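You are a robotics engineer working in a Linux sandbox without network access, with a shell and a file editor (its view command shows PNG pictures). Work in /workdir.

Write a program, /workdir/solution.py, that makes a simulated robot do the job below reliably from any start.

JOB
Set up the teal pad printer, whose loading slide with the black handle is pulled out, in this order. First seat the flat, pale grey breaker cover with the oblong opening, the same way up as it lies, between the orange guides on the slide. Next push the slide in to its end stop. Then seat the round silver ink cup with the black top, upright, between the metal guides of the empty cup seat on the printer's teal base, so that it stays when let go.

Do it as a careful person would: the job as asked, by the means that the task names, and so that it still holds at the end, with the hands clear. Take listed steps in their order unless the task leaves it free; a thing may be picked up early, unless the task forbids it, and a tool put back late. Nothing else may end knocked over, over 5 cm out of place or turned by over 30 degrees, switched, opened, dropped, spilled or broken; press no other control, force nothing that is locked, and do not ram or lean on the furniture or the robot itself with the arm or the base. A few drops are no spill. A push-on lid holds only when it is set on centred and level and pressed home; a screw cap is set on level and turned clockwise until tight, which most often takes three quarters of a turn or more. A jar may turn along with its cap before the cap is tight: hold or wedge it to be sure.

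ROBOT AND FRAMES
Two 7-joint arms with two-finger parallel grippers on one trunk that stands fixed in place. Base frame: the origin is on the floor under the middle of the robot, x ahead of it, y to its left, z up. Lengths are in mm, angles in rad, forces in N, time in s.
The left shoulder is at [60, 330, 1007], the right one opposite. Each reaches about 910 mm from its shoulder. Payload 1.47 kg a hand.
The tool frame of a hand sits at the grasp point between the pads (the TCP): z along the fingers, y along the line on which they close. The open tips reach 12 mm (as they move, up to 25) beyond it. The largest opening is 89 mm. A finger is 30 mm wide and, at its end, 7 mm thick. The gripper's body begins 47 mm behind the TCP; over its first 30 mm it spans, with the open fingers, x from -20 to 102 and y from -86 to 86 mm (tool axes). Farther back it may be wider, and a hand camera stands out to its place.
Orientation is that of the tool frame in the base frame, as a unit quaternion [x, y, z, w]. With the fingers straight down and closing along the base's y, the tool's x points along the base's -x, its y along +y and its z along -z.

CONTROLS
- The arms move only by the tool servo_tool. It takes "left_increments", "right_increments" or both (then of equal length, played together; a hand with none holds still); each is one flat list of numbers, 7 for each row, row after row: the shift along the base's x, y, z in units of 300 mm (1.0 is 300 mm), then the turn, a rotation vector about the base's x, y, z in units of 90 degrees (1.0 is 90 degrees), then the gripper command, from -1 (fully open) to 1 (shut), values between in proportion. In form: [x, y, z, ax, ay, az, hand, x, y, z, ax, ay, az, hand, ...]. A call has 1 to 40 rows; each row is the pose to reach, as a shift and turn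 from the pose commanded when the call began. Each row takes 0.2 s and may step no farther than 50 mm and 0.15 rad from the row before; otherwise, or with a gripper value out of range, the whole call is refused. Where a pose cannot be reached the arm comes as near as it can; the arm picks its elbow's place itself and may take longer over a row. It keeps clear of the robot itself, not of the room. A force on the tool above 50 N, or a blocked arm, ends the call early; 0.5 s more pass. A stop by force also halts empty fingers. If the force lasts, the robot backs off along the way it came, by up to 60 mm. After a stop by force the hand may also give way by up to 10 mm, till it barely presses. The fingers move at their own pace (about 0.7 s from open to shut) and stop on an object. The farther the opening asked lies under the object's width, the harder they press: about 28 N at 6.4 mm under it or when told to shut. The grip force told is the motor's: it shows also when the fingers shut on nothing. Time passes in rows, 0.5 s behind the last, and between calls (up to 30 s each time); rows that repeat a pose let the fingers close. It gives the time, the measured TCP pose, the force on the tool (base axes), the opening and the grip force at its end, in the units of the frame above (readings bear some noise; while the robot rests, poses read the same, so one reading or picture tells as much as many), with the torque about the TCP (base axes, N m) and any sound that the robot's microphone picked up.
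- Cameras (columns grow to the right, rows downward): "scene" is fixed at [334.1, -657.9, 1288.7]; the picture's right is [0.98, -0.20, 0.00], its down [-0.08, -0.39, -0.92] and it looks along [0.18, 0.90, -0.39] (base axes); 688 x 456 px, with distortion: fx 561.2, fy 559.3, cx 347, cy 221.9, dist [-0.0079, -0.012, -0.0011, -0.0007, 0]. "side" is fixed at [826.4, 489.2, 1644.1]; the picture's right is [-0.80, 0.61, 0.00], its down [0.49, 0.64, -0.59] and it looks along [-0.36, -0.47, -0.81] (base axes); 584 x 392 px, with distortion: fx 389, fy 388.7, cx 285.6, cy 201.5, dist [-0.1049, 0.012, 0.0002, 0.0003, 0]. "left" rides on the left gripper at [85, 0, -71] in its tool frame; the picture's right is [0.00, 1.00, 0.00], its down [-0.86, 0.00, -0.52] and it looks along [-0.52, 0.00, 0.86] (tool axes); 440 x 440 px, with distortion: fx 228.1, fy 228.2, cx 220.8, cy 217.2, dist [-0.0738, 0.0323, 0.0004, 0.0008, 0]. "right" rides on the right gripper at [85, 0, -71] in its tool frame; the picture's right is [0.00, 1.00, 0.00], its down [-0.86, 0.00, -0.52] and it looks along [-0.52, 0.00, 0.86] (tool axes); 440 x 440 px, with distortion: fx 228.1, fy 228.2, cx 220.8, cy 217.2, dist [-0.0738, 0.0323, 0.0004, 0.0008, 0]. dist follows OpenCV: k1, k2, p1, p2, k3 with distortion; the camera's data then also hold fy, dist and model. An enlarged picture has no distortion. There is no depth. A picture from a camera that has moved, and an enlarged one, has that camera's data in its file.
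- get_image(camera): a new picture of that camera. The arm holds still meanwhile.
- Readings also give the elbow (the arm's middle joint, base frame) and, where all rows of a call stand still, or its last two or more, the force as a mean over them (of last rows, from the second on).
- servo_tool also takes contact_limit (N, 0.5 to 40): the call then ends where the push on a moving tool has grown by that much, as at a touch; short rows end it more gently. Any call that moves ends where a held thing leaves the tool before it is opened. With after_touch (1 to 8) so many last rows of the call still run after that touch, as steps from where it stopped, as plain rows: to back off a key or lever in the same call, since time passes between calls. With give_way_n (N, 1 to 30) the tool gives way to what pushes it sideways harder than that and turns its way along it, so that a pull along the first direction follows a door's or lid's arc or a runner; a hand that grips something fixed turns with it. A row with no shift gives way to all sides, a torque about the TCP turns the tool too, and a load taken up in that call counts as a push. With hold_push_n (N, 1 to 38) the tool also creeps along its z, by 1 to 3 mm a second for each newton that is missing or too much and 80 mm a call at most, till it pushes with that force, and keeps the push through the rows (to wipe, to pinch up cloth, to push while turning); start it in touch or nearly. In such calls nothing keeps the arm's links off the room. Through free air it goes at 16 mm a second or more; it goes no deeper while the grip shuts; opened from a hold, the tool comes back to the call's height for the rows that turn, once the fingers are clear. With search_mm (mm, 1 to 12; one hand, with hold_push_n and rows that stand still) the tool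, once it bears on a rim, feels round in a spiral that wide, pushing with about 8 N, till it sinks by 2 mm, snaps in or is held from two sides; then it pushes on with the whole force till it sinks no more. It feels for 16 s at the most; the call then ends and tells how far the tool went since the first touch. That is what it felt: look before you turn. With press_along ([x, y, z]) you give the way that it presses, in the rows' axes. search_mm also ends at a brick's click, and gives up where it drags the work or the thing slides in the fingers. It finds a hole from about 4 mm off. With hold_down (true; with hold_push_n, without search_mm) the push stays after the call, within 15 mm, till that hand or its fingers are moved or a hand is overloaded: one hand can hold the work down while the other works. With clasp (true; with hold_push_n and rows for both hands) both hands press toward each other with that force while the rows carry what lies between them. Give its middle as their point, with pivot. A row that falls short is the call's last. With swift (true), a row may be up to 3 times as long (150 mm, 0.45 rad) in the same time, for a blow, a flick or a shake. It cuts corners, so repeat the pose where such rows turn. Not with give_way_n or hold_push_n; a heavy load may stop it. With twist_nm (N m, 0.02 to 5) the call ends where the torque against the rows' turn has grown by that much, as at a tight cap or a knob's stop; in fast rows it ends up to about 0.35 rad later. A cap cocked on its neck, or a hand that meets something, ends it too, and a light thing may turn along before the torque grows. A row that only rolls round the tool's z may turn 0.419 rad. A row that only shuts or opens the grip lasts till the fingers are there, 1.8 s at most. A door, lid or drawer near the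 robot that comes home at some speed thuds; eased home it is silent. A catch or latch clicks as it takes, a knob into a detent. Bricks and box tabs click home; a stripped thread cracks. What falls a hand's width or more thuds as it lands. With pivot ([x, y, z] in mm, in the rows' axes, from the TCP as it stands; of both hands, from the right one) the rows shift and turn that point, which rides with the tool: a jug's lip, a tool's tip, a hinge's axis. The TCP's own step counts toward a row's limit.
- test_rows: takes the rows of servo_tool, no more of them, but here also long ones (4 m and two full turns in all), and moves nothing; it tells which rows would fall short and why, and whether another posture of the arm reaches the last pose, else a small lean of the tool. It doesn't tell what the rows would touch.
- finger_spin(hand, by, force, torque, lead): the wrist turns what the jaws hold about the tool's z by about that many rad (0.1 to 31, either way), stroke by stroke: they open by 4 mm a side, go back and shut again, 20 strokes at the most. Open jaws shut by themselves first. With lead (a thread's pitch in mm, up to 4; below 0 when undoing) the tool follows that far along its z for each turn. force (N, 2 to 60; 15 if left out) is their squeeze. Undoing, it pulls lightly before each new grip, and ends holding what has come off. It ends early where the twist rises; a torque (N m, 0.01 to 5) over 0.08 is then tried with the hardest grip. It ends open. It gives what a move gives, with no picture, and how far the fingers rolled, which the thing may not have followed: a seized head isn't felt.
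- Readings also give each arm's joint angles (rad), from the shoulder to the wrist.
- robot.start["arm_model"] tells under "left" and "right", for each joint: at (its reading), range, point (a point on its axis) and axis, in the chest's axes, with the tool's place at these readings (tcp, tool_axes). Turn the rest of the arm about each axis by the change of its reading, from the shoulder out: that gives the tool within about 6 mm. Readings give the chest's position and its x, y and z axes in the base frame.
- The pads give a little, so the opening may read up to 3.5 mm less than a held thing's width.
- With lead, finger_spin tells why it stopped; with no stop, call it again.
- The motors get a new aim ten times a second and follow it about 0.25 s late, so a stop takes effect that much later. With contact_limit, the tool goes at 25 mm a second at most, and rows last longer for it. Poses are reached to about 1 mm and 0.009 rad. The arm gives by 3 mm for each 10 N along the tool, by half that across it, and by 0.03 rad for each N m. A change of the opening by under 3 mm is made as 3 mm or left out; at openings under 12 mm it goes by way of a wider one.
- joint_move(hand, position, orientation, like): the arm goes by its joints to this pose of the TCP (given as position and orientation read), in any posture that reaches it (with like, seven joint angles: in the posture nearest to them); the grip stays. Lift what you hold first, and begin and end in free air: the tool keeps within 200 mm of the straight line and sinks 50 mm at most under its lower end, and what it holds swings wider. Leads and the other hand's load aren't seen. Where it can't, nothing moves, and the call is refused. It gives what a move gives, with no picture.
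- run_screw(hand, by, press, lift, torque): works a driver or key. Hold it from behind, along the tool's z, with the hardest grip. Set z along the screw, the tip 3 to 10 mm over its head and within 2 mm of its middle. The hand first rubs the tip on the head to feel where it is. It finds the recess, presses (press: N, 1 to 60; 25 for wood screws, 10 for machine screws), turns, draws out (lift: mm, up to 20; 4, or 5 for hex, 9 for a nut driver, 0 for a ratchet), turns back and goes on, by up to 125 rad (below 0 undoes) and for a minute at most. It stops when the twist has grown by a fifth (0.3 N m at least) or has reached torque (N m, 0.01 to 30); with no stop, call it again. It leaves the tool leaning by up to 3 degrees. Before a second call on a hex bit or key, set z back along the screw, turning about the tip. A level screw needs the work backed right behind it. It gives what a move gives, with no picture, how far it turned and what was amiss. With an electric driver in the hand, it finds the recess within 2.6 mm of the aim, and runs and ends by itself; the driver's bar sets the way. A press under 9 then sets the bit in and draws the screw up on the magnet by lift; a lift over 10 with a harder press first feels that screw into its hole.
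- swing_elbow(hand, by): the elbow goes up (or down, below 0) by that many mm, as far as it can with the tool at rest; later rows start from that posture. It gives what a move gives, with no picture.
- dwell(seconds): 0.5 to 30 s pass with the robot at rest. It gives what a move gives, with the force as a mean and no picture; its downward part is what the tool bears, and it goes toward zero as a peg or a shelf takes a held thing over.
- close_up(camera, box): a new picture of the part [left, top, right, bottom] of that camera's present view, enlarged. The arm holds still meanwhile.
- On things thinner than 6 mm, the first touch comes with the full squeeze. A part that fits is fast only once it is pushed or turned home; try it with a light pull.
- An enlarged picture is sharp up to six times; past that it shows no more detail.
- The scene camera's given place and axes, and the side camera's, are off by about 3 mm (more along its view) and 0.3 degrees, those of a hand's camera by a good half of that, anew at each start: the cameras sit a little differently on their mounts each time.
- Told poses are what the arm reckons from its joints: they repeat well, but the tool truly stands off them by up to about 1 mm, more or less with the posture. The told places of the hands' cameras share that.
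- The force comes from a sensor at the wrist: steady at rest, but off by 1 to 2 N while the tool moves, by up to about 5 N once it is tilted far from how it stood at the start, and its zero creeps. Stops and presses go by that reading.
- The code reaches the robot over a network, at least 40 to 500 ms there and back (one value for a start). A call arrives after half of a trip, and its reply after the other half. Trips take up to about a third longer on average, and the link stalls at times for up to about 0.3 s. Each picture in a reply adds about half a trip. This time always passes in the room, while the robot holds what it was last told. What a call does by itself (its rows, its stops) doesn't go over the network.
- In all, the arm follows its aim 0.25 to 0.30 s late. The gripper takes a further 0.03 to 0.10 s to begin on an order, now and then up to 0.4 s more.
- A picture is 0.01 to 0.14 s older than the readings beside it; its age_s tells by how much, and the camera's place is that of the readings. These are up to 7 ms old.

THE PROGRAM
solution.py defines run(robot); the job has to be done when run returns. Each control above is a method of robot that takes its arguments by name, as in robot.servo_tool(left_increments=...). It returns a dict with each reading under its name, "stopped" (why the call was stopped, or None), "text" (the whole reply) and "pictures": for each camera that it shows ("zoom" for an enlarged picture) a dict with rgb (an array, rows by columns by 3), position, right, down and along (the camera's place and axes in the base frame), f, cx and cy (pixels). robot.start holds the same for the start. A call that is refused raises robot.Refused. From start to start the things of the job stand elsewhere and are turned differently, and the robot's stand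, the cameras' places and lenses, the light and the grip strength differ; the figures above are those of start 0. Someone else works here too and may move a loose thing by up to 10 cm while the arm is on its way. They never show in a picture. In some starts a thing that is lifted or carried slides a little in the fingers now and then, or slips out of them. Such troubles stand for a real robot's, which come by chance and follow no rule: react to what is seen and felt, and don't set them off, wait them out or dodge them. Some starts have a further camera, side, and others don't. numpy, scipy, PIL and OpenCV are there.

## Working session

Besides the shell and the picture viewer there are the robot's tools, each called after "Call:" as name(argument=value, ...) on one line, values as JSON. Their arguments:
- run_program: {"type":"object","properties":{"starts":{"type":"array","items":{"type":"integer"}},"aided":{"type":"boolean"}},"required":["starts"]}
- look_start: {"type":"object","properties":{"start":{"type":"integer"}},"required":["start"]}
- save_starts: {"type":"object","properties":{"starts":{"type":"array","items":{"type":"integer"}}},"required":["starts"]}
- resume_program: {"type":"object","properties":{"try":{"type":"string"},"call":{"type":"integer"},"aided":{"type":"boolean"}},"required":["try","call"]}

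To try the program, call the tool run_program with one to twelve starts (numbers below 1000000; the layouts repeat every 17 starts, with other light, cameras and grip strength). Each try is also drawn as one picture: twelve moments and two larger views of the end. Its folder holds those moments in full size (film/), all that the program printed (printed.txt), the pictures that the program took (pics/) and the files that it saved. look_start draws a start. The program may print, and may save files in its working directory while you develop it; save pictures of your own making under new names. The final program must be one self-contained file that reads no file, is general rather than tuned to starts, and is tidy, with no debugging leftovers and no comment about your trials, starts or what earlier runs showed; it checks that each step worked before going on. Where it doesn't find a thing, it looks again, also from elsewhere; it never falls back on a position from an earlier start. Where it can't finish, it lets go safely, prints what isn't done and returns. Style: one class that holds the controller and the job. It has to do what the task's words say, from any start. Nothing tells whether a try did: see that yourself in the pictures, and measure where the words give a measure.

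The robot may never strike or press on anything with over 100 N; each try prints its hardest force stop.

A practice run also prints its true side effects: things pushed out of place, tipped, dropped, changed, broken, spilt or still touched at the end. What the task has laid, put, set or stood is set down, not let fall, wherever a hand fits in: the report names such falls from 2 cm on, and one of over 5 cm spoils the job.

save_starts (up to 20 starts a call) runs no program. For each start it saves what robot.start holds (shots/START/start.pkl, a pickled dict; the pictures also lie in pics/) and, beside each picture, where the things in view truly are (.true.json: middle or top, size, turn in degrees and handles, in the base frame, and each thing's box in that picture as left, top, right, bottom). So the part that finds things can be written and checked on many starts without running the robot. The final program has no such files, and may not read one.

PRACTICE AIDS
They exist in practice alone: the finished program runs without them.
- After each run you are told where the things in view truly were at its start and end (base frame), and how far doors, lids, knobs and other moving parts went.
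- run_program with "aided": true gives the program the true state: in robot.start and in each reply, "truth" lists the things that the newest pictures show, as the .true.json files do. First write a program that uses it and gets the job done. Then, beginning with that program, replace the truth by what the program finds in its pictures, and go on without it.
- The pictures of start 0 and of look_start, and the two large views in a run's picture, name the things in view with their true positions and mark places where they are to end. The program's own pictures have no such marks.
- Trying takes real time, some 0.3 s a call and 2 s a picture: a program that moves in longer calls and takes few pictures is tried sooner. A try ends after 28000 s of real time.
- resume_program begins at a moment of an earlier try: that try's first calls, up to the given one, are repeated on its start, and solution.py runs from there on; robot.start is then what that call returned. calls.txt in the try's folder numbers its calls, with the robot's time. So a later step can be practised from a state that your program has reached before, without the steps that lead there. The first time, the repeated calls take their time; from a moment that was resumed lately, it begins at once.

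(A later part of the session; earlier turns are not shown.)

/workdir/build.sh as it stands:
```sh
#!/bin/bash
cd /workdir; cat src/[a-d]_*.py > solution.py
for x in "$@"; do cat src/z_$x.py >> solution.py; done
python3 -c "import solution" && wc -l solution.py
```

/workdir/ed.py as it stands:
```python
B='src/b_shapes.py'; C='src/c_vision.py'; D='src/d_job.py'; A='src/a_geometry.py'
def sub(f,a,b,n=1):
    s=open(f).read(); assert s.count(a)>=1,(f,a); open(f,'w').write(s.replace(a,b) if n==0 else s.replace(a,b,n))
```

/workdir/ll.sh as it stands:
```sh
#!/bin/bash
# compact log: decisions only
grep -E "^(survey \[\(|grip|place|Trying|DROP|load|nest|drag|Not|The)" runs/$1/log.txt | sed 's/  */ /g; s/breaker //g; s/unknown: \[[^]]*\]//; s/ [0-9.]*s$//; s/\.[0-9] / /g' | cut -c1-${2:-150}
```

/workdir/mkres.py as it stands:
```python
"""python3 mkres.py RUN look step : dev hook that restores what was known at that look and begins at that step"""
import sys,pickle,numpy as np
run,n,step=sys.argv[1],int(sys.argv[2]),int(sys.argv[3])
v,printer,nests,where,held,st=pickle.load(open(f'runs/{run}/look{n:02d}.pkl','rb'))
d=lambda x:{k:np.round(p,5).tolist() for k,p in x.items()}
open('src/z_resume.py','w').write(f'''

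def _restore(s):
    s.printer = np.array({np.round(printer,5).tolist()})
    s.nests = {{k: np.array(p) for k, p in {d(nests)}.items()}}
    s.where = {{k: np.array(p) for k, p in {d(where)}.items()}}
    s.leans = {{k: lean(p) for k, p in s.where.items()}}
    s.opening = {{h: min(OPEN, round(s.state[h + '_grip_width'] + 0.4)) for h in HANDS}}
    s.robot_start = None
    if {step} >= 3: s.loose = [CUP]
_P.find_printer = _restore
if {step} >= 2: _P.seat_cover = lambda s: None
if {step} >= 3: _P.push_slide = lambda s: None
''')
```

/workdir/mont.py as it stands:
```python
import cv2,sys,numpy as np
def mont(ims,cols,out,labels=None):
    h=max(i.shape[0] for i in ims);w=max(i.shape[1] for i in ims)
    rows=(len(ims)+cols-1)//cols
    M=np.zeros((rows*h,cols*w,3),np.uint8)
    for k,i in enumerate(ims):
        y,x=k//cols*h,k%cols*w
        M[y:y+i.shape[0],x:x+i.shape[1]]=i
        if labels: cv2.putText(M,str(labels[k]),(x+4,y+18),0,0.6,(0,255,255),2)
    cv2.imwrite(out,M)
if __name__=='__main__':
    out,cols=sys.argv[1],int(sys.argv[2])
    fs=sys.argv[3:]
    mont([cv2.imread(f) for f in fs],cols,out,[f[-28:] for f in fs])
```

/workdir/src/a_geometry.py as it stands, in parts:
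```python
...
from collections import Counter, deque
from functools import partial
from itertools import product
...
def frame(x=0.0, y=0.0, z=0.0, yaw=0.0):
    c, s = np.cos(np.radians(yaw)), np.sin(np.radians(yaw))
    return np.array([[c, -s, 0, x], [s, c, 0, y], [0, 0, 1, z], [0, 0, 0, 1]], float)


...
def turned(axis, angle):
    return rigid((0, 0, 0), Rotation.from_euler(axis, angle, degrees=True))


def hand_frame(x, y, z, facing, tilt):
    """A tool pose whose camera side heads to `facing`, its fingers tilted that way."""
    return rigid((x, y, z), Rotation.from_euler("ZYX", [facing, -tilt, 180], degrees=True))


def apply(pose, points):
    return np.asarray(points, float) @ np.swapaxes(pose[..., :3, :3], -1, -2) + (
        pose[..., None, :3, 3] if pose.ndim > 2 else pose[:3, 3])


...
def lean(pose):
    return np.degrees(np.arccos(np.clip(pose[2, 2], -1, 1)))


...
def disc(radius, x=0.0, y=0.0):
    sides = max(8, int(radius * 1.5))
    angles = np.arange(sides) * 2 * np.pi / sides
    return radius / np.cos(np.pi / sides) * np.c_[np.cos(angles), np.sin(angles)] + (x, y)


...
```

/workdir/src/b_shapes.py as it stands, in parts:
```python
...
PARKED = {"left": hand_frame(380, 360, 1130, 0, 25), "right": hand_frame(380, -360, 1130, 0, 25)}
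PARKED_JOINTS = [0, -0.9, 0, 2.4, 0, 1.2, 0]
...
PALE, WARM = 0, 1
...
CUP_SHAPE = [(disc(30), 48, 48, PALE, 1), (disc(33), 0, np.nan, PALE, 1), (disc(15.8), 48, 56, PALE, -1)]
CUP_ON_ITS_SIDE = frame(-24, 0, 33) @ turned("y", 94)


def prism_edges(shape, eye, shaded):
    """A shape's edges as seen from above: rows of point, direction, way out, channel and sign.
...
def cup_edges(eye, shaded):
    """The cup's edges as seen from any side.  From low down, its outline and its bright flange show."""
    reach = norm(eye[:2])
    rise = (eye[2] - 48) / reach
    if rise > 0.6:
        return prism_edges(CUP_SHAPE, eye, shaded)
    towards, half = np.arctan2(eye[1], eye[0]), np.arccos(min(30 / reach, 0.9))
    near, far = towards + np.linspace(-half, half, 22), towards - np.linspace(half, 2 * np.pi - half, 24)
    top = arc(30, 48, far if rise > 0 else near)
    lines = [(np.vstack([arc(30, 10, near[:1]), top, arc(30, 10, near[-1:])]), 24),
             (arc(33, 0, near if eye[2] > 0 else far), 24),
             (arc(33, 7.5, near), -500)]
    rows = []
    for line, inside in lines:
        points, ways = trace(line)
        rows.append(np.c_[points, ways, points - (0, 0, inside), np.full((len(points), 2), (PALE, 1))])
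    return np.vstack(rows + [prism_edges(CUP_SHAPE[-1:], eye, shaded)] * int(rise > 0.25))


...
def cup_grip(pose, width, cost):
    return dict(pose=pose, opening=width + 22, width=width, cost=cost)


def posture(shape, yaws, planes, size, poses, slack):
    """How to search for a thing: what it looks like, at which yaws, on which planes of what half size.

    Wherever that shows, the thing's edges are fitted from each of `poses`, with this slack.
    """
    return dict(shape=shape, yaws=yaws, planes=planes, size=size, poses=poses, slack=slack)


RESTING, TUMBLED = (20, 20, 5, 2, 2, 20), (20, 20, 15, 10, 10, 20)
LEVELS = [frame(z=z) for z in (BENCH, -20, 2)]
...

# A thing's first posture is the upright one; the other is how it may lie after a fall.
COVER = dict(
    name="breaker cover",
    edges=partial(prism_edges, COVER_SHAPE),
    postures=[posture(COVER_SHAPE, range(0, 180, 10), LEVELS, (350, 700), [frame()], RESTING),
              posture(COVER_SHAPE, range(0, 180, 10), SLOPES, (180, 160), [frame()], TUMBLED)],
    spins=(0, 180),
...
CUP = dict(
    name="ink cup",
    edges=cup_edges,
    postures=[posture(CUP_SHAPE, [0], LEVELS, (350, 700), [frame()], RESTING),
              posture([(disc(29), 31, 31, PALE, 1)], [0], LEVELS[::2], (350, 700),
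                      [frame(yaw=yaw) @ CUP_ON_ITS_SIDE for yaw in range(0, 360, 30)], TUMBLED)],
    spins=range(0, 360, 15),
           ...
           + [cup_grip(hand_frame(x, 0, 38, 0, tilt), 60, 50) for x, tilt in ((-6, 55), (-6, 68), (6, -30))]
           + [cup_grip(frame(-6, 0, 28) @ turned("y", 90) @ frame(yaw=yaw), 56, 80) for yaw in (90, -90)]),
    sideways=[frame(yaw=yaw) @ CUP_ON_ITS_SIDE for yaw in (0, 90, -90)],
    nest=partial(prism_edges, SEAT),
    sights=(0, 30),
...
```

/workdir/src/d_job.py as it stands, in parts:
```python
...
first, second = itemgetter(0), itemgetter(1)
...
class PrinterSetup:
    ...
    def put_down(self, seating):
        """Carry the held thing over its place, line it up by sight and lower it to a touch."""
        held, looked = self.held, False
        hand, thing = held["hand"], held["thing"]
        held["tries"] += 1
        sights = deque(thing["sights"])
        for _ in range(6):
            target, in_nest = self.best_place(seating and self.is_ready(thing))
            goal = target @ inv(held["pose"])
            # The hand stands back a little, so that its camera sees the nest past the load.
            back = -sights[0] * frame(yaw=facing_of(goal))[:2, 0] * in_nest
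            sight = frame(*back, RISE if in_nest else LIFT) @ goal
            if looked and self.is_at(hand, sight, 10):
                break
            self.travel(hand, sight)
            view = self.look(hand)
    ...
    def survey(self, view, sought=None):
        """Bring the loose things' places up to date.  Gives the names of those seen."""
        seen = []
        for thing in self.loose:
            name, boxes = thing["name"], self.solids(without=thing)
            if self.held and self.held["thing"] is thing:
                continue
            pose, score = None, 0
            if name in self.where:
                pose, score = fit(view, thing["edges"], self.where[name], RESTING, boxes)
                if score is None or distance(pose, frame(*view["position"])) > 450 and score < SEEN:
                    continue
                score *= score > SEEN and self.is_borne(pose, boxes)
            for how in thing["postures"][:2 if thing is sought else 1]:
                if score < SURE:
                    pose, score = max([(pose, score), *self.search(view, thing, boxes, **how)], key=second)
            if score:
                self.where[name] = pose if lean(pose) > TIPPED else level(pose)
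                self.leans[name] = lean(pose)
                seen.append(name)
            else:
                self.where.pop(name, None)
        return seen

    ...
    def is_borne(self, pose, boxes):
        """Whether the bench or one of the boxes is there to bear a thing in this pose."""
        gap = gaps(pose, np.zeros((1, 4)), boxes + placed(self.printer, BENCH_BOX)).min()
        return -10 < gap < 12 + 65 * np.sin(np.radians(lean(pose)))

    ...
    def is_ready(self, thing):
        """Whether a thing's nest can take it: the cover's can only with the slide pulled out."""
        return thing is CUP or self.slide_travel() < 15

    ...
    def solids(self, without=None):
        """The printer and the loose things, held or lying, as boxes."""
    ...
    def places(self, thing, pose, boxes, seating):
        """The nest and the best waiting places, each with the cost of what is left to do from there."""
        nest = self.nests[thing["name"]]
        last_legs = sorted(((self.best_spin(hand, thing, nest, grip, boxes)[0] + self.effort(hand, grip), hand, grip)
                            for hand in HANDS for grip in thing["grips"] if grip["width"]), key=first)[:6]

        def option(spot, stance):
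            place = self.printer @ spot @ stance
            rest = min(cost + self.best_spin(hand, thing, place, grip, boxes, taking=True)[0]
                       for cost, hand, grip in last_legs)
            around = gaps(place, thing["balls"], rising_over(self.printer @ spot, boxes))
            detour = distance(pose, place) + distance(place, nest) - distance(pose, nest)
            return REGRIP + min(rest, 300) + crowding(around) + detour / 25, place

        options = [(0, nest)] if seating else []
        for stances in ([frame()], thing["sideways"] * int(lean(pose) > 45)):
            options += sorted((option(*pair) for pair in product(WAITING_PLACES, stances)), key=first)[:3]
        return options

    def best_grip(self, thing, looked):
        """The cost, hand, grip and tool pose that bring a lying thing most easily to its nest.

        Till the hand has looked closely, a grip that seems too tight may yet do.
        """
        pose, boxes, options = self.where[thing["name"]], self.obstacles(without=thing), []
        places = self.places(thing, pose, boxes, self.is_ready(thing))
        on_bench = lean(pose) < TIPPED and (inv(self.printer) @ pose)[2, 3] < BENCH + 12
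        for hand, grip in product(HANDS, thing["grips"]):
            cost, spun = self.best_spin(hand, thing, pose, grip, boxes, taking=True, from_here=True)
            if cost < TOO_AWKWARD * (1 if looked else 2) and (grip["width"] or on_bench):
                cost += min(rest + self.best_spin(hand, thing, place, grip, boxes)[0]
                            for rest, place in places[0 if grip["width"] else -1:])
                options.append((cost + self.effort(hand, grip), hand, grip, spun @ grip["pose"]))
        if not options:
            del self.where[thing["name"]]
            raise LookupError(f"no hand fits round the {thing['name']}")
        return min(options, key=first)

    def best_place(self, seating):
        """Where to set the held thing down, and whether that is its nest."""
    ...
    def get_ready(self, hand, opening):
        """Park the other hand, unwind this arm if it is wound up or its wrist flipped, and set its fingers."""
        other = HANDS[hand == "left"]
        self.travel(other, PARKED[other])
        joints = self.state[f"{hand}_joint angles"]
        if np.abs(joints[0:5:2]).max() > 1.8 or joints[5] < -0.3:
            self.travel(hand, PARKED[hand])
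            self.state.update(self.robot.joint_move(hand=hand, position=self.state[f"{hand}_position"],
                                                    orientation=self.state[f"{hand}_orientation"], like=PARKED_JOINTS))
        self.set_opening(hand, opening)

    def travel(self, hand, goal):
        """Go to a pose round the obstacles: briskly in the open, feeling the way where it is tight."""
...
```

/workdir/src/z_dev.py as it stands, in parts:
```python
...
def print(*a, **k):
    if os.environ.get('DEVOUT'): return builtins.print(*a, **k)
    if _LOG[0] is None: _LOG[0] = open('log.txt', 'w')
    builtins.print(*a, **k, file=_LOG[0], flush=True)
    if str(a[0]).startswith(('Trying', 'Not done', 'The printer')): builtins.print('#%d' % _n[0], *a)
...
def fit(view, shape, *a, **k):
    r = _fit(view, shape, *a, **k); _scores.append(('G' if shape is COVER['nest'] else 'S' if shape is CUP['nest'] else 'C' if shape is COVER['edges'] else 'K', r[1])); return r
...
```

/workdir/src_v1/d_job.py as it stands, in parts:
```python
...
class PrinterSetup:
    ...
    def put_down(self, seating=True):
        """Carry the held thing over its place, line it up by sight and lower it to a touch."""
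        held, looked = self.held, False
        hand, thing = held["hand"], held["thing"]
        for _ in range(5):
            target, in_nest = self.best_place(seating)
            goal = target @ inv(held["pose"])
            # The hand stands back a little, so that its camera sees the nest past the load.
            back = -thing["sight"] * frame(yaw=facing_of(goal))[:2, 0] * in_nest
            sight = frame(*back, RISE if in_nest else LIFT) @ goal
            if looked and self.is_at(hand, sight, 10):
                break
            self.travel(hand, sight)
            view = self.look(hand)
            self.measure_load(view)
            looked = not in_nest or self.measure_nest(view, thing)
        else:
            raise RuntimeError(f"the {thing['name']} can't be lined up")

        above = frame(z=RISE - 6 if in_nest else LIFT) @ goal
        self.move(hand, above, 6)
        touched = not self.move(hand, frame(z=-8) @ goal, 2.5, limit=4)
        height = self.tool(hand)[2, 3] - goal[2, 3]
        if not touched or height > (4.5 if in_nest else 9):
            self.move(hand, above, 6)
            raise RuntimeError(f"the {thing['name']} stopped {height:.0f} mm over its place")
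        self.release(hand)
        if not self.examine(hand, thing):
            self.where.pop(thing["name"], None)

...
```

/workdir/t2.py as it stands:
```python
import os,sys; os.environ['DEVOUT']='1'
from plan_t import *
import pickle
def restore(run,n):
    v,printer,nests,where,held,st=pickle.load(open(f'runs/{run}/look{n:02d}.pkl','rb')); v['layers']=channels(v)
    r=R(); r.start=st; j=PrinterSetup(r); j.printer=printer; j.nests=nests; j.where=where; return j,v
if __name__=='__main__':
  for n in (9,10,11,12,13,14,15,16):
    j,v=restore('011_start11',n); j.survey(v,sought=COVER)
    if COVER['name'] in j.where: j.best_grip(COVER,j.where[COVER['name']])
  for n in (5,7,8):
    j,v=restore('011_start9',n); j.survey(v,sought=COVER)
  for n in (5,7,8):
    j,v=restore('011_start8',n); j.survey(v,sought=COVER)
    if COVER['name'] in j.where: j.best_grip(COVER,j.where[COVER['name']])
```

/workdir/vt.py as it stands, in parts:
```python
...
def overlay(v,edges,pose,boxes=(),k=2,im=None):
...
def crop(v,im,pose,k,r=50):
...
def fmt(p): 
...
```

```bash
cd /workdir && python3 - <<'EOF'
from ed import *
sub(A,'from functools import partial','from contextlib import suppress\nfrom functools import partial')
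sub(D,'''        joints = self.state[f"{hand}_joint angles"]
        if np.abs(joints[0:5:2]).max() > 1.8 or joints[5] < -0.3:
            self.travel(hand, PARKED[hand])
            self.state.update(self.robot.joint_move(hand=hand, position=self.state[f"{hand}_position"],
                                                    orientation=self.state[f"{hand}_orientation"], like=PARKED_JOINTS))
''','''        for raised in (0, 25, 50):      # the straighter the wrist, the more easily it flips back
            joints = self.state[f"{hand}_joint angles"]
            if np.abs(joints[0:5:2]).max() > 1.8 or joints[5] < -0.3:
                self.travel(hand, frame(2 * raised, 0, raised) @ PARKED[hand] @ turned("y", raised))
                here = {key: self.state[f"{hand}_{key}"] for key in ("position", "orientation")}
                with suppress(self.robot.Refused):
                    self.state.update(self.robot.joint_move(hand=hand, like=PARKED_JOINTS, **here))
''')
sub(D,'self.best_place(seating and self.is_ready(thing))','self.best_place(seating)')
sub(D,'places = self.places(thing, pose, boxes, self.is_ready(thing))','places = self.places(thing, pose, boxes, seating=True)')
sub(D,'''        options = [(0, nest)] if seating else []
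        for stances in ([frame()], thing["sideways"] * int(lean(pose) > 45)):
''','''        toppled = self.leans[thing["name"]] > 45
        options = [(0, nest)] if seating and self.is_ready(thing) and not toppled else []
        for stances in ([frame()], thing["sideways"] * int(toppled)):
''')
sub(D,'''        """The nest and the best waiting places, each with the cost of what is left to do from there."""''','''        """The nest and the best waiting places, each with the cost of what is left to do from there.

        A thing that has toppled is set right at a waiting place first.
        """''')
sub(D,'thing["postures"][:2 if thing is sought else 1]','thing["postures"][:None if thing is sought else 1]')
sub(D,'np.sin(np.radians(lean(pose)))','np.sin(np.radians(min(lean(pose), 90)))')
sub(B,'''CUP_ON_ITS_SIDE = frame(-24, 0, 33) @ turned("y", 94)
''','''CUP_UNDERSIDE = [(disc(33), 0, 0, PALE, 1)]
CUP_ON_ITS_SIDE = frame(-24, 0, 33) @ turned("y", 94)
CUP_ON_ITS_TOP = frame(z=56) @ turned("y", 180)
''')
sub(B,'''        return prism_edges(CUP_SHAPE, eye, shaded)
    towards''','''        return prism_edges(CUP_SHAPE, eye, shaded)
    if rise < -2.5:
        return prism_edges(CUP_UNDERSIDE, eye, shaded)
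    towards''')
sub(B,'''for yaw in range(0, 360, 30)], TUMBLED)],''','''for yaw in range(0, 360, 30)], TUMBLED),
              posture([(disc(33), 56, 56, PALE, 1)], [0], LEVELS[:1], (350, 700), [CUP_ON_ITS_TOP], RESTING)],''')
sub(B,'''for yaw in (90, -90)]),''','''for yaw in (90, -90)]
           # A cup on its top is first laid on its side.
           + [cup_grip(inv(CUP_ON_ITS_TOP) @ hand_frame(x, 0, 29, 0, tilt), 60, 50) for x, tilt in ((-10, 56), (-7, 65))]),''')
sub(B,"the other is how it may lie after a fall","the others are how it may lie after a fall")
EOF
./build.sh dev; cat > t10.py <<'EOF'
import os,sys; os.environ['DEVOUT']='1'
from t2 import *
for run,ns in (('020_start39',range(25,32)),('020_start37',range(25,32)),('020_start38',range(23,30))):
  for n in ns:
    j,v=restore(run,n); j.loose=[CUP]; j.leans={COVER['name']:0}; j.where.pop(CUP['name'],None); j.survey(v,sought=CUP)
    if n==ns[0] and CUP['name'] in j.where: j.best_grip(CUP,False)
EOF
python3 t10.py | cut -c1-170
```

```text
1158 solution.py
survey [] unknown: ['ink cup']  K[15 | 69 62 55 51 49 48] 1.5s
survey [] unknown: ['ink cup']  K[23 | 64 42 40 38 37 36] 1.5s
survey [('ink cup', '( 614.3  250.3  873.0 | -179.8 lean 179.6 to 34)', 179.6)] unknown: []  K[22 | 80 50 44 43 43 43] 1.4s
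survey [] unknown: ['ink cup']  K[34 | 42 42 40 38 37 36] 1.4s
survey [('ink cup', '( 614.4  250.0  874.7 | -179.8 lean 179.7 to 90)', 179.7)] unknown: []  K[20 | 90 42 39 38 37 36] 1.5s
survey [] unknown: ['ink cup']  K[18 | 65 55 51 48 43 42] 1.2s
survey [('ink cup', '( 613.8  249.8  875.9 | -179.8 lean 179.1 to 12)', 179.1)] unknown: []  K[20 | 100 39 36 35 34 34] 1.5s
survey [('ink cup', '( 606.8  267.1  870.4 |  179.8 lean 179.1 to -21)', 179.1)] unknown: []  K[15 | 71 56 50 48 48 44] 1.2s
grip 264 left (   7.0    0.0   27.0 | f   0.0 t115.0) ( 601.1  270.5  843.3 | f -30.2 t 65.8) 5.7s
survey [] unknown: ['ink cup']  K[31 | 48 46 43 42 41 37] 1.4s
survey [('ink cup', '( 609.0  267.5  871.7 |  179.8 lean 179.7 to 37)', 179.7)] unknown: []  K[22 | 91 61 59 40 39 39] 1.1s
survey [] unknown: ['ink cup']  K[30 | 46 46 41 40 40 40] 1.2s
survey [('ink cup', '( 608.4  266.5  871.4 |  179.8 lean 180.0 to -26)', 180.0)] unknown: []  K[18 | 85 39 38 37 37 37] 1.3s
survey [] unknown: ['ink cup']  K[16 | 56 56 46 45 43 43] 1.0s
survey [('ink cup', '( 607.1  266.0  873.5 |  179.8 lean 179.2 to 22)', 179.2)] unknown: []  K[19 | 100 40 39 37 36 36] 1.2s
survey [('ink cup', '( 643.9  294.1  873.6 |  179.9 lean 178.8 to -19)', 178.8)] unknown: []  K[18 | 71 56 55 49 49 49] 1.6s
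grip 265 left (   7.0    0.0   27.0 | f   0.0 t115.0) ( 637.7  295.7  846.5 | f -15.1 t 66.2) 6.0s
survey [] unknown: ['ink cup']  K[29 | 51 48 48 48 43 40] 1.6s
survey [('ink cup', '( 644.2  293.2  875.6 |  179.9 lean 179.5 to 36)', 179.5)] unknown: []  K[21 | 86 57 50 46 46 39] 1.4s
survey [] unknown: ['ink cup']  K[16 | 51 50 48 42 28 28] 1.6s
survey [('ink cup', '( 645.4  294.1  876.0 |  179.9 lean 179.8 to 47)', 179.8)] unknown: []  K[17 | 89 44 40 39 38 37] 1.8s
survey [] unknown: ['ink cup']  K[- | 66 53 51 46 44 43] 1.2s
survey [('ink cup', '( 644.7  295.9  874.6 |  179.9 lean 179.1 to -136)', 179.1)] unknown: []  K[21 | 83 43 43 43 43 41] 1.6s
```

```bash
cd /workdir && cat > t11.py <<'EOF'
import os,sys; os.environ['DEVOUT']='1'
import vt
from t2 import *
from mont import mont
ims=[]
for run,n,xy in (('020_start39',25,(614,249)),('020_start37',25,(607,267)),('020_start38',23,(645,295))):
    j,v=restore(run,n); g=frame(*xy,874)@turned('y',180)
    p,s=fit(v,CUP['edges'],g,RESTING,j.solids(),share=.45); eye=apply(inv(p),v['position'])
    print(vt.fmt(p),s,(eye[2]-48)/norm(eye[:2]))
    ims.append(vt.crop(v,vt.overlay(v,CUP['edges'],p,j.solids(),k=4),p,4,55))
mont(ims,3,'v/a.png')
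EOF
python3 t11.py
```

```text
( 612.8  248.9  872.7 | yaw -180.0 lean 178.7 toward  -20) 0.6987951807228916 -2.0955932011461678
( 607.1  267.0  870.8 | yaw -180.0 lean 179.4 toward  -23) 0.7108433734939759 -2.032918068123364
( 643.8  294.0  873.4 | yaw -180.0 lean 178.7 toward  -16) 0.7228915662650602 -2.1054339064376433
```

View /workdir/v/a.png

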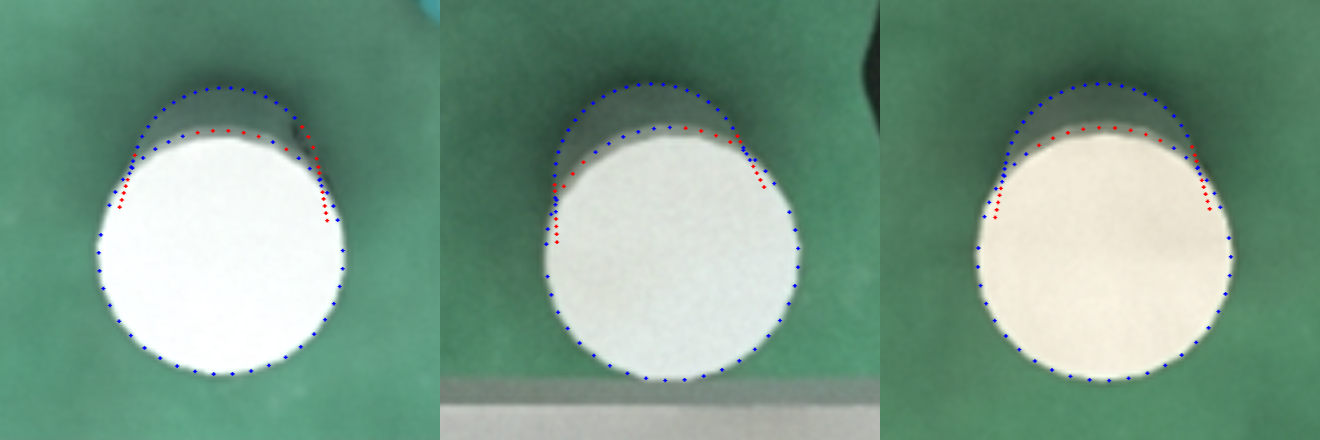

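```bash
cd /workdir && python3 - <<'EOF'
from ed import *
sub(B,'rise < -2.5','rise < -1.6')
EOF
python3 mkres.py 020_start38 23 3; ./build.sh dev resume; sed -n 100,104p runs/020_start38/calls.txt
```

```text
1171 solution.py
100 220.9 s servo_tool
101 222.9 s servo_tool
102 224.7 s servo_tool
103 224.8 s get_image
104 225.9 s get_image
```

Call:
resume_program(try="020_start38", call=102)

```text
start 38: the program ran to its end; ended at 369 s after 52 calls; force stops 0; side effects: none; picture: runs/022_start38/film.png
truly, at the start (base frame, mm): blank breaker cover middle [618.0, -102.0, 830.0], turned -41.0 degrees; pad printer fixture top [690.0, 94.0, 876.0], turned -90.0 degrees; pad printer loading slide middle [655.0, 94.0, 872.0], slid to 130.0 (shut 0.0, open 130.0); ink cup middle [539.0, 353.0, 848.0], turned -5.0 degrees; ink cup seat top [830.0, 300.0, 870.0], turned -90.0 degrees
truly, at the end (base frame, mm): blank breaker cover middle [820.0, 94.0, 886.0], turned -178.0 degrees; pad printer fixture top [820.0, 94.0, 876.0], turned -90.0 degrees; pad printer loading slide middle [785.0, 94.0, 872.0], slid to -0.0 (shut 0.0, open 130.0); ink cup middle [831.0, 300.0, 898.0], turned 165.0 degrees; ink cup seat top [830.0, 300.0, 870.0], turned -90.0 degrees; lens cloth middle [604.0, 598.0, 821.0], its own corners [[526.0, 661.0, 824.0], [541.0, 524.0, 821.0], [678.0, 536.0, 824.0], [663.0, 673.0, 821.0]], 100% lying open
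truly, parts that move: pad printer loading slide slides from 0 (shut) to 130 (open) mm: 130 at the start, -0 to 130 on the way, -0 at the end; pad printer power switch turns from 0 (shut) to 90 (open) degrees: 0 at the start, 0 to 0 on the way, 0 at the end; pad printer print button slides from 0 (shut) to 2 (open) mm: -0 at the start, -0 to -0 on the way, -0 at the end; pad printer printing pad slides from 0 (shut) to 70 (open) mm: -0 at the start, -0 to -0 on the way, -0 at the end; thirty-two amp unmarked breaker handle turns from -18 (shut) to 18 (open) degrees: -18 at the start, -18 to -18 on the way, -18 at the end; hundred twenty-five amp unmarked breaker handle turns from -18 (shut) to 18 (open) degrees: -18 at the start, -18 to -18 on the way, -18 at the end; laser marker mark button slides from 0 (shut) to 2 (open) mm: -0 at the start, -0 to -0 on the way, -0 at the end; sixty-three amp breaker handle turns from -18 (shut) to 18 (open) degrees: -18 at the start, -18 to -18 on the way, -18 at the end
#52 The printer is set up.
```

```bash
cd /workdir && ./ll.sh 022_start38 140; grep -E "^  #" runs/022_start38/log.txt | grep -v look | cut -c1-150 | sed -n '1,26p'
```

```text
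survey [('ink cup', '( 646 293 875 | 179 lean 179 to -115)', 179.8)]  K[17 | 100 67 53 53 51 48]
grip 243 left ( 7 0 27 | f 0 t115.0) ( 639 291 848 | f 14 t 64.9)
survey [('ink cup', '( 646 294 874 | -180 lean 179 to -14)', 179.6)]  K[90]
nest True ( 830 297 867 | -0.1) S[97]
grip 248 left ( 7 0 27 | f 0 t115.0) ( 640 292 847 | f 15 t 65.3)
survey [('ink cup', '( 647 294 873 | 180 lean 179 to -38)', 179.8)]  K[100]
nest True ( 830 297 868 | -0.1) S[89]
place ( 578 305 851 | -165 lean 94 to -90) False
load ( 580 306 863 | -162 lean 94 to -90) in tool [27 2 -4.5] K[100 | 100 100 100 100 100 53]
place ( 578 305 851 | -165 lean 94 to -90) False
survey [('ink cup', '( 580 306 858 | -157 lean 96 to -90)', 96.6)]  K[83]
grip 108 left ( -6 0 38 | f -0 t 55.0) ( 580 267 859 | f -90 t 41.6)
survey [('ink cup', '( 575 308 855 | -161 lean 95 to -90)', 95.2)]  K[82]
grip 97 left ( -6 0 38 | f -0 t 55.0) ( 575 270 857 | f -90 t 40.2)
survey [('ink cup', '( 575 308 855 | -163 lean 94 to -90)', 94.6)]  K[92]
place ( 578 281 818 | 134.9) False
load ( 577 279 829 | 135 lean 0 to 61) in tool [-27 2 27.9] K[100 | 100 100 100 100 100 60]
place ( 578 281 818 | 134.9) False
survey [('ink cup', '( 579 281 817 | 135.2)', 0.7)]  K[100]
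grip 4 left ( 0 0 38 | f -0 t 30.0) ( 579 281 855 | f -59 t 30.0)
survey [('ink cup', '( 578 282 818 | 135.2)', 0.2)]  K[100]
grip 1 left ( 0 0 38 | f -0 t 30.0) ( 578 282 856 | f -59 t 30.0)
survey [('ink cup', '( 578 282 818 | 135.2)', 0.1)]  K[100]
place ( 830 297 868 | 164.9) True
load ( 828 295 892 | 165 lean 0 to 7) in tool [-19 2 32.6] K[86 | 87 86 85 85 76 76]
nest True ( 827 298 869 | 0.2) S[92]
place ( 827 298 869 | 165.2) True
survey [('ink cup', '( 828 298 868 | 164.9)', 0.2)]  K[88]
nest True ( 827 298 869 | 0.1) S[89]
The printer is set up.
  #2 233.0s l n3 ( 732.4  298.5 1000.2 | f  -0.4 t 30.3) err 0.3 0.000  w82.1 F [0.1, -0.1, 0.3] J [0.7, 0.4, -0.8, 1.7, 0.5, 0.6, -0.3] e1257  
  #3 235.5s l n9 ( 577.0  275.7  879.7 | f  15.0 t 64.9) err 1.4 0.005  w82.1 F [0.6, 0.0, 0.4] J [1.0, 0.5, -0.6, 2.6, 0.7, -0.9, 0.2] e1237  
  #5 241.7s l n2 ( 579.3  275.4  876.3 | f  15.1 t 65.0) err 0.7 0.007  w82.1 F [0.6, 0.0, 0.3] J [1.0, 0.5, -0.6, 2.6, 0.6, -0.9, 0.2] e1233  
  #6 246.1s l n19 ( 640.4  292.1  846.7 | f  15.0 t 65.5) err 0.6 0.003 4 w82.1 F [0.6, 0.0, 0.4] J [0.8, 0.7, -0.5, 2.4, 0.5, -0.9, 0.3] e1194  
  #8 247.9s l n3 ( 640.1  292.9  846.7 | f  15.2 t 65.6) err 0.9 0.005  w59.9 F [0.7, 0.0, 0.3] J [0.8, 0.7, -0.5, 2.4, 0.5, -0.9, 0.3] e1194  
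  #9 250.7s l n11 ( 640.1  293.2  883.8 | f  15.3 t 65.6) err 0.3 0.003 10 w59.9 F [0.5, -0.2, -1.6] J [0.8, 0.6, -0.6, 2.4, 0.5, -0.8, 0.2] e1220  
  #10 260.4s l n21 ( 589.0  280.0  871.6 | f  77.4 t  6.4) err 0.8 0.004  w59.9 F [0.4, 0.0, -1.5] J [1.1, 0.9, -1.4, 1.8, 1.0, 1.3, 0.8] e1191  
  #11 262.0s l n5 ( 578.7  278.5  869.0 | f  90.2 t 20.2) err 0.3 0.009  w59.9 F [0.2, 0.1, -1.4] J [1.0, 0.8, -1.3, 1.9, 1.1, 1.4, 0.9] e1209  
  #13 267.9s l n2 ( 576.8  278.3  869.5 | f  89.8 t 21.2) err 0.6 0.004  w59.9 F [0.2, 0.3, -1.6] J [1.0, 0.8, -1.3, 1.9, 1.1, 1.4, 0.9] e1211  
  #14 269.8s l n10 ( 576.5  278.1  860.1 | f  89.7 t 21.3) err 10.6 0.003 4 w59.9 F [0.1, 0.0, -1.5] J [1.0, 0.8, -1.3, 1.9, 1.1, 1.4, 0.8] e1206 stop
  #15 271.2s l n3 ( 576.5  278.0  860.2 | f  89.7 t 21.3) err 0.1 0.000  w69.9 F [0.2, 0.3, 0.4] J [1.0, 0.8, -1.3, 1.9, 1.1, 1.4, 0.8] e1206  
  #16 274.2s l n12 ( 576.7  300.5  917.7 | f  89.7 t 21.3) err 0.3 0.000  w69.9 F [0.2, 0.1, 0.5] J [1.0, 0.7, -1.4, 1.9, 1.0, 1.5, 0.9] e1224  
  #18 282.0s l n3 ( 576.7  300.5  917.6 | f  89.7 t 21.3) err 0.1 0.000  w82.1 F [0.2, 0.1, 0.4] J [1.0, 0.7, -1.4, 1.9, 1.0, 1.5, 0.9] e1224  
  #19 284.7s l n2 ( 576.2  300.7  934.0 | f  89.7 t 21.3) err 0.7 0.000  w82.1 F [0.2, 0.0, 0.3] J [1.0, 0.7, -1.4, 1.8, 1.0, 1.5, 0.9] e1227  
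  #20 289.5s l n21 ( 546.8  247.5  933.6 | f -30.5 t 34.8) err 0.3 0.003  w82.1 F [0.2, 0.4, 0.4] J [0.8, 0.8, -0.9, 1.3, 0.3, 1.9, -0.6] e1182  
  #21 292.3s l n11 ( 531.9  221.5  933.5 | f -90.5 t 41.1) err 0.3 0.008  w82.1 F [0.3, 0.1, 0.3] J [1.3, 0.5, -1.0, 1.8, -0.3, 1.3, -1.1] e1250  
  #22 293.5s l n3 ( 579.6  221.3  911.6 | f -90.5 t 41.8) err 0.5 0.006  w82.1 F [0.6, 0.3, 0.4] J [1.1, 0.7, -0.9, 1.7, -0.2, 1.3, -1.2] e1217  
  #24 300.9s l n2 ( 575.6  224.6  911.7 | f -90.1 t 40.0) err 0.7 0.003  w82.1 F [0.4, 0.1, 0.4] J [1.2, 0.6, -0.9, 1.7, -0.2, 1.3, -1.2] e1222  
  #25 305.3s l n19 ( 574.9  270.9  857.7 | f -90.1 t 40.0) err 1.0 0.003 4 w82.1 F [0.5, 0.1, 0.4] J [1.1, 0.7, -0.9, 1.8, -0.2, 1.1, -1.2] e1217  
  #27 307.0s l n3 ( 575.6  269.5  858.3 | f -90.1 t 40.5) err 1.7 0.009  w59.9 F [1.7, -1.6, 3.0] J [1.1, 0.7, -0.9, 1.8, -0.2, 1.1, -1.2] e1215  
  #28 309.8s l n11 ( 575.1  270.9  894.6 | f -90.0 t 40.5) err 1.6 0.004 10 w59.9 F [0.6, 0.1, -1.7] J [1.1, 0.6, -0.9, 1.8, -0.2, 1.1, -1.2] e1227  
  #29 319.1s l n20 ( 576.0  286.0  867.9 | f -59.9 t 54.4) err 0.8 0.003  w59.9 F [0.5, 0.0, -1.5] J [0.4, 0.3, -0.6, 2.2, 1.5, 1.0, -2.3] e1275  
  #31 324.5s l n2 ( 577.3  288.0  869.5 | f -59.9 t 54.3) err 0.4 0.004  w59.9 F [0.1, -0.2, -1.6] J [0.4, 0.3, -0.6, 2.2, 1.5, 1.0, -2.3] e1275  
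  #32 326.6s l n9 ( 577.4  288.8  857.4 | f -60.0 t 54.4) err 7.8 0.007 4 w59.9 F [0.2, -0.1, 0.2] J [0.4, 0.3, -0.6, 2.2, 1.5, 1.1, -2.4] e1270 stopp
  #33 328.0s l n3 ( 577.4  288.7  857.5 | f -60.1 t 54.0) err 0.1 0.008  w69.1 F [0.3, 0.0, 0.4] J [0.4, 0.3, -0.6, 2.2, 1.5, 1.0, -2.4] e1270  
  #34 331.0s l n12 ( 551.7  331.8  893.8 | f -60.1 t 53.9) err 0.6 0.002  w69.1 F [0.3, -0.2, 0.2] J [0.3, 0.2, -0.7, 2.3, 1.3, 1.1, -2.3] e1286  
```

View /workdir/runs/022_start38/film.png

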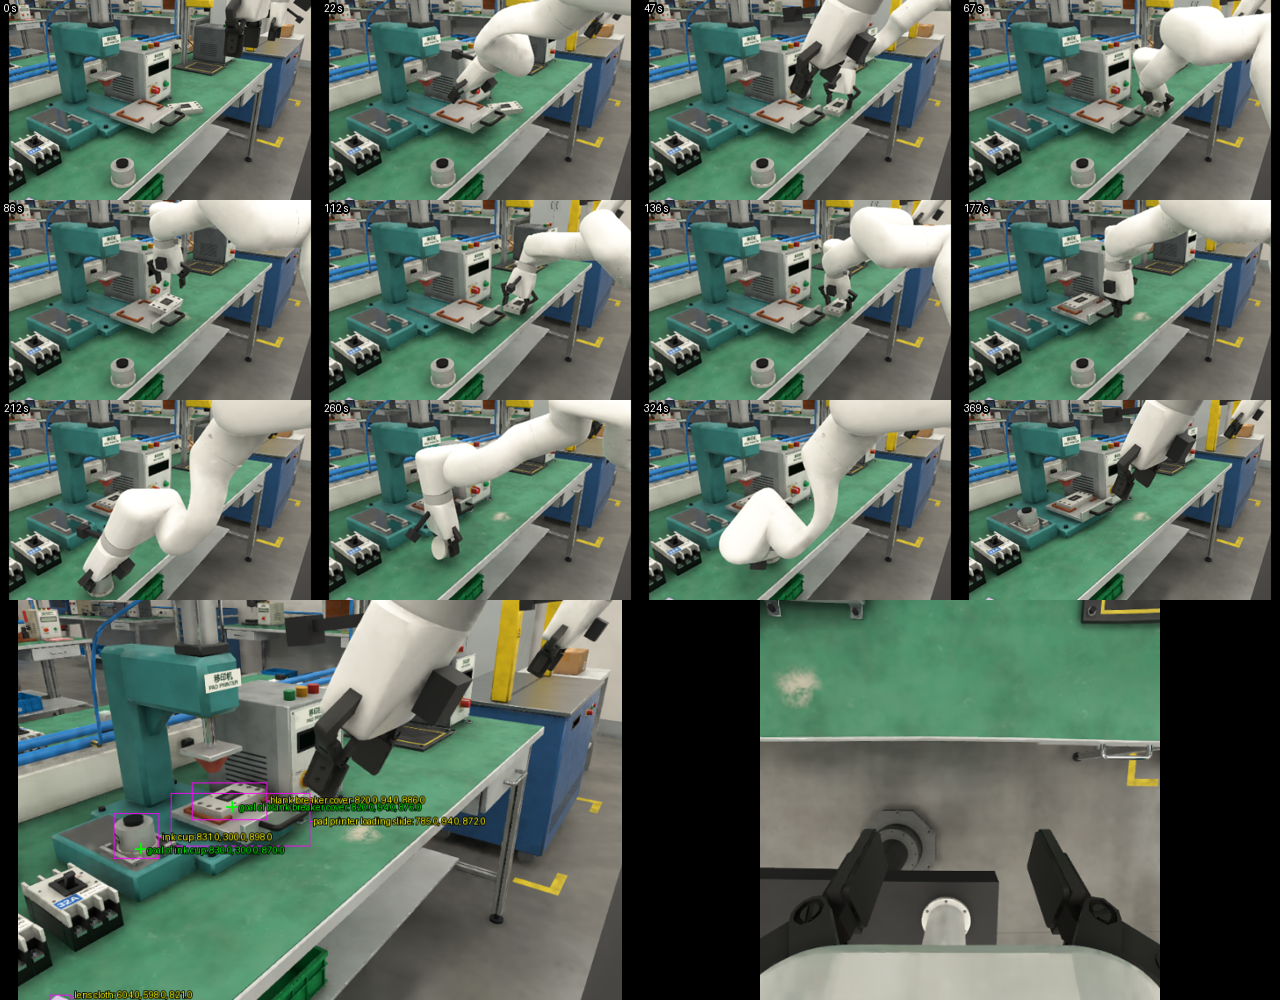

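```bash
cd /workdir && ./build.sh dev drop
```

```text
1182 solution.py
```

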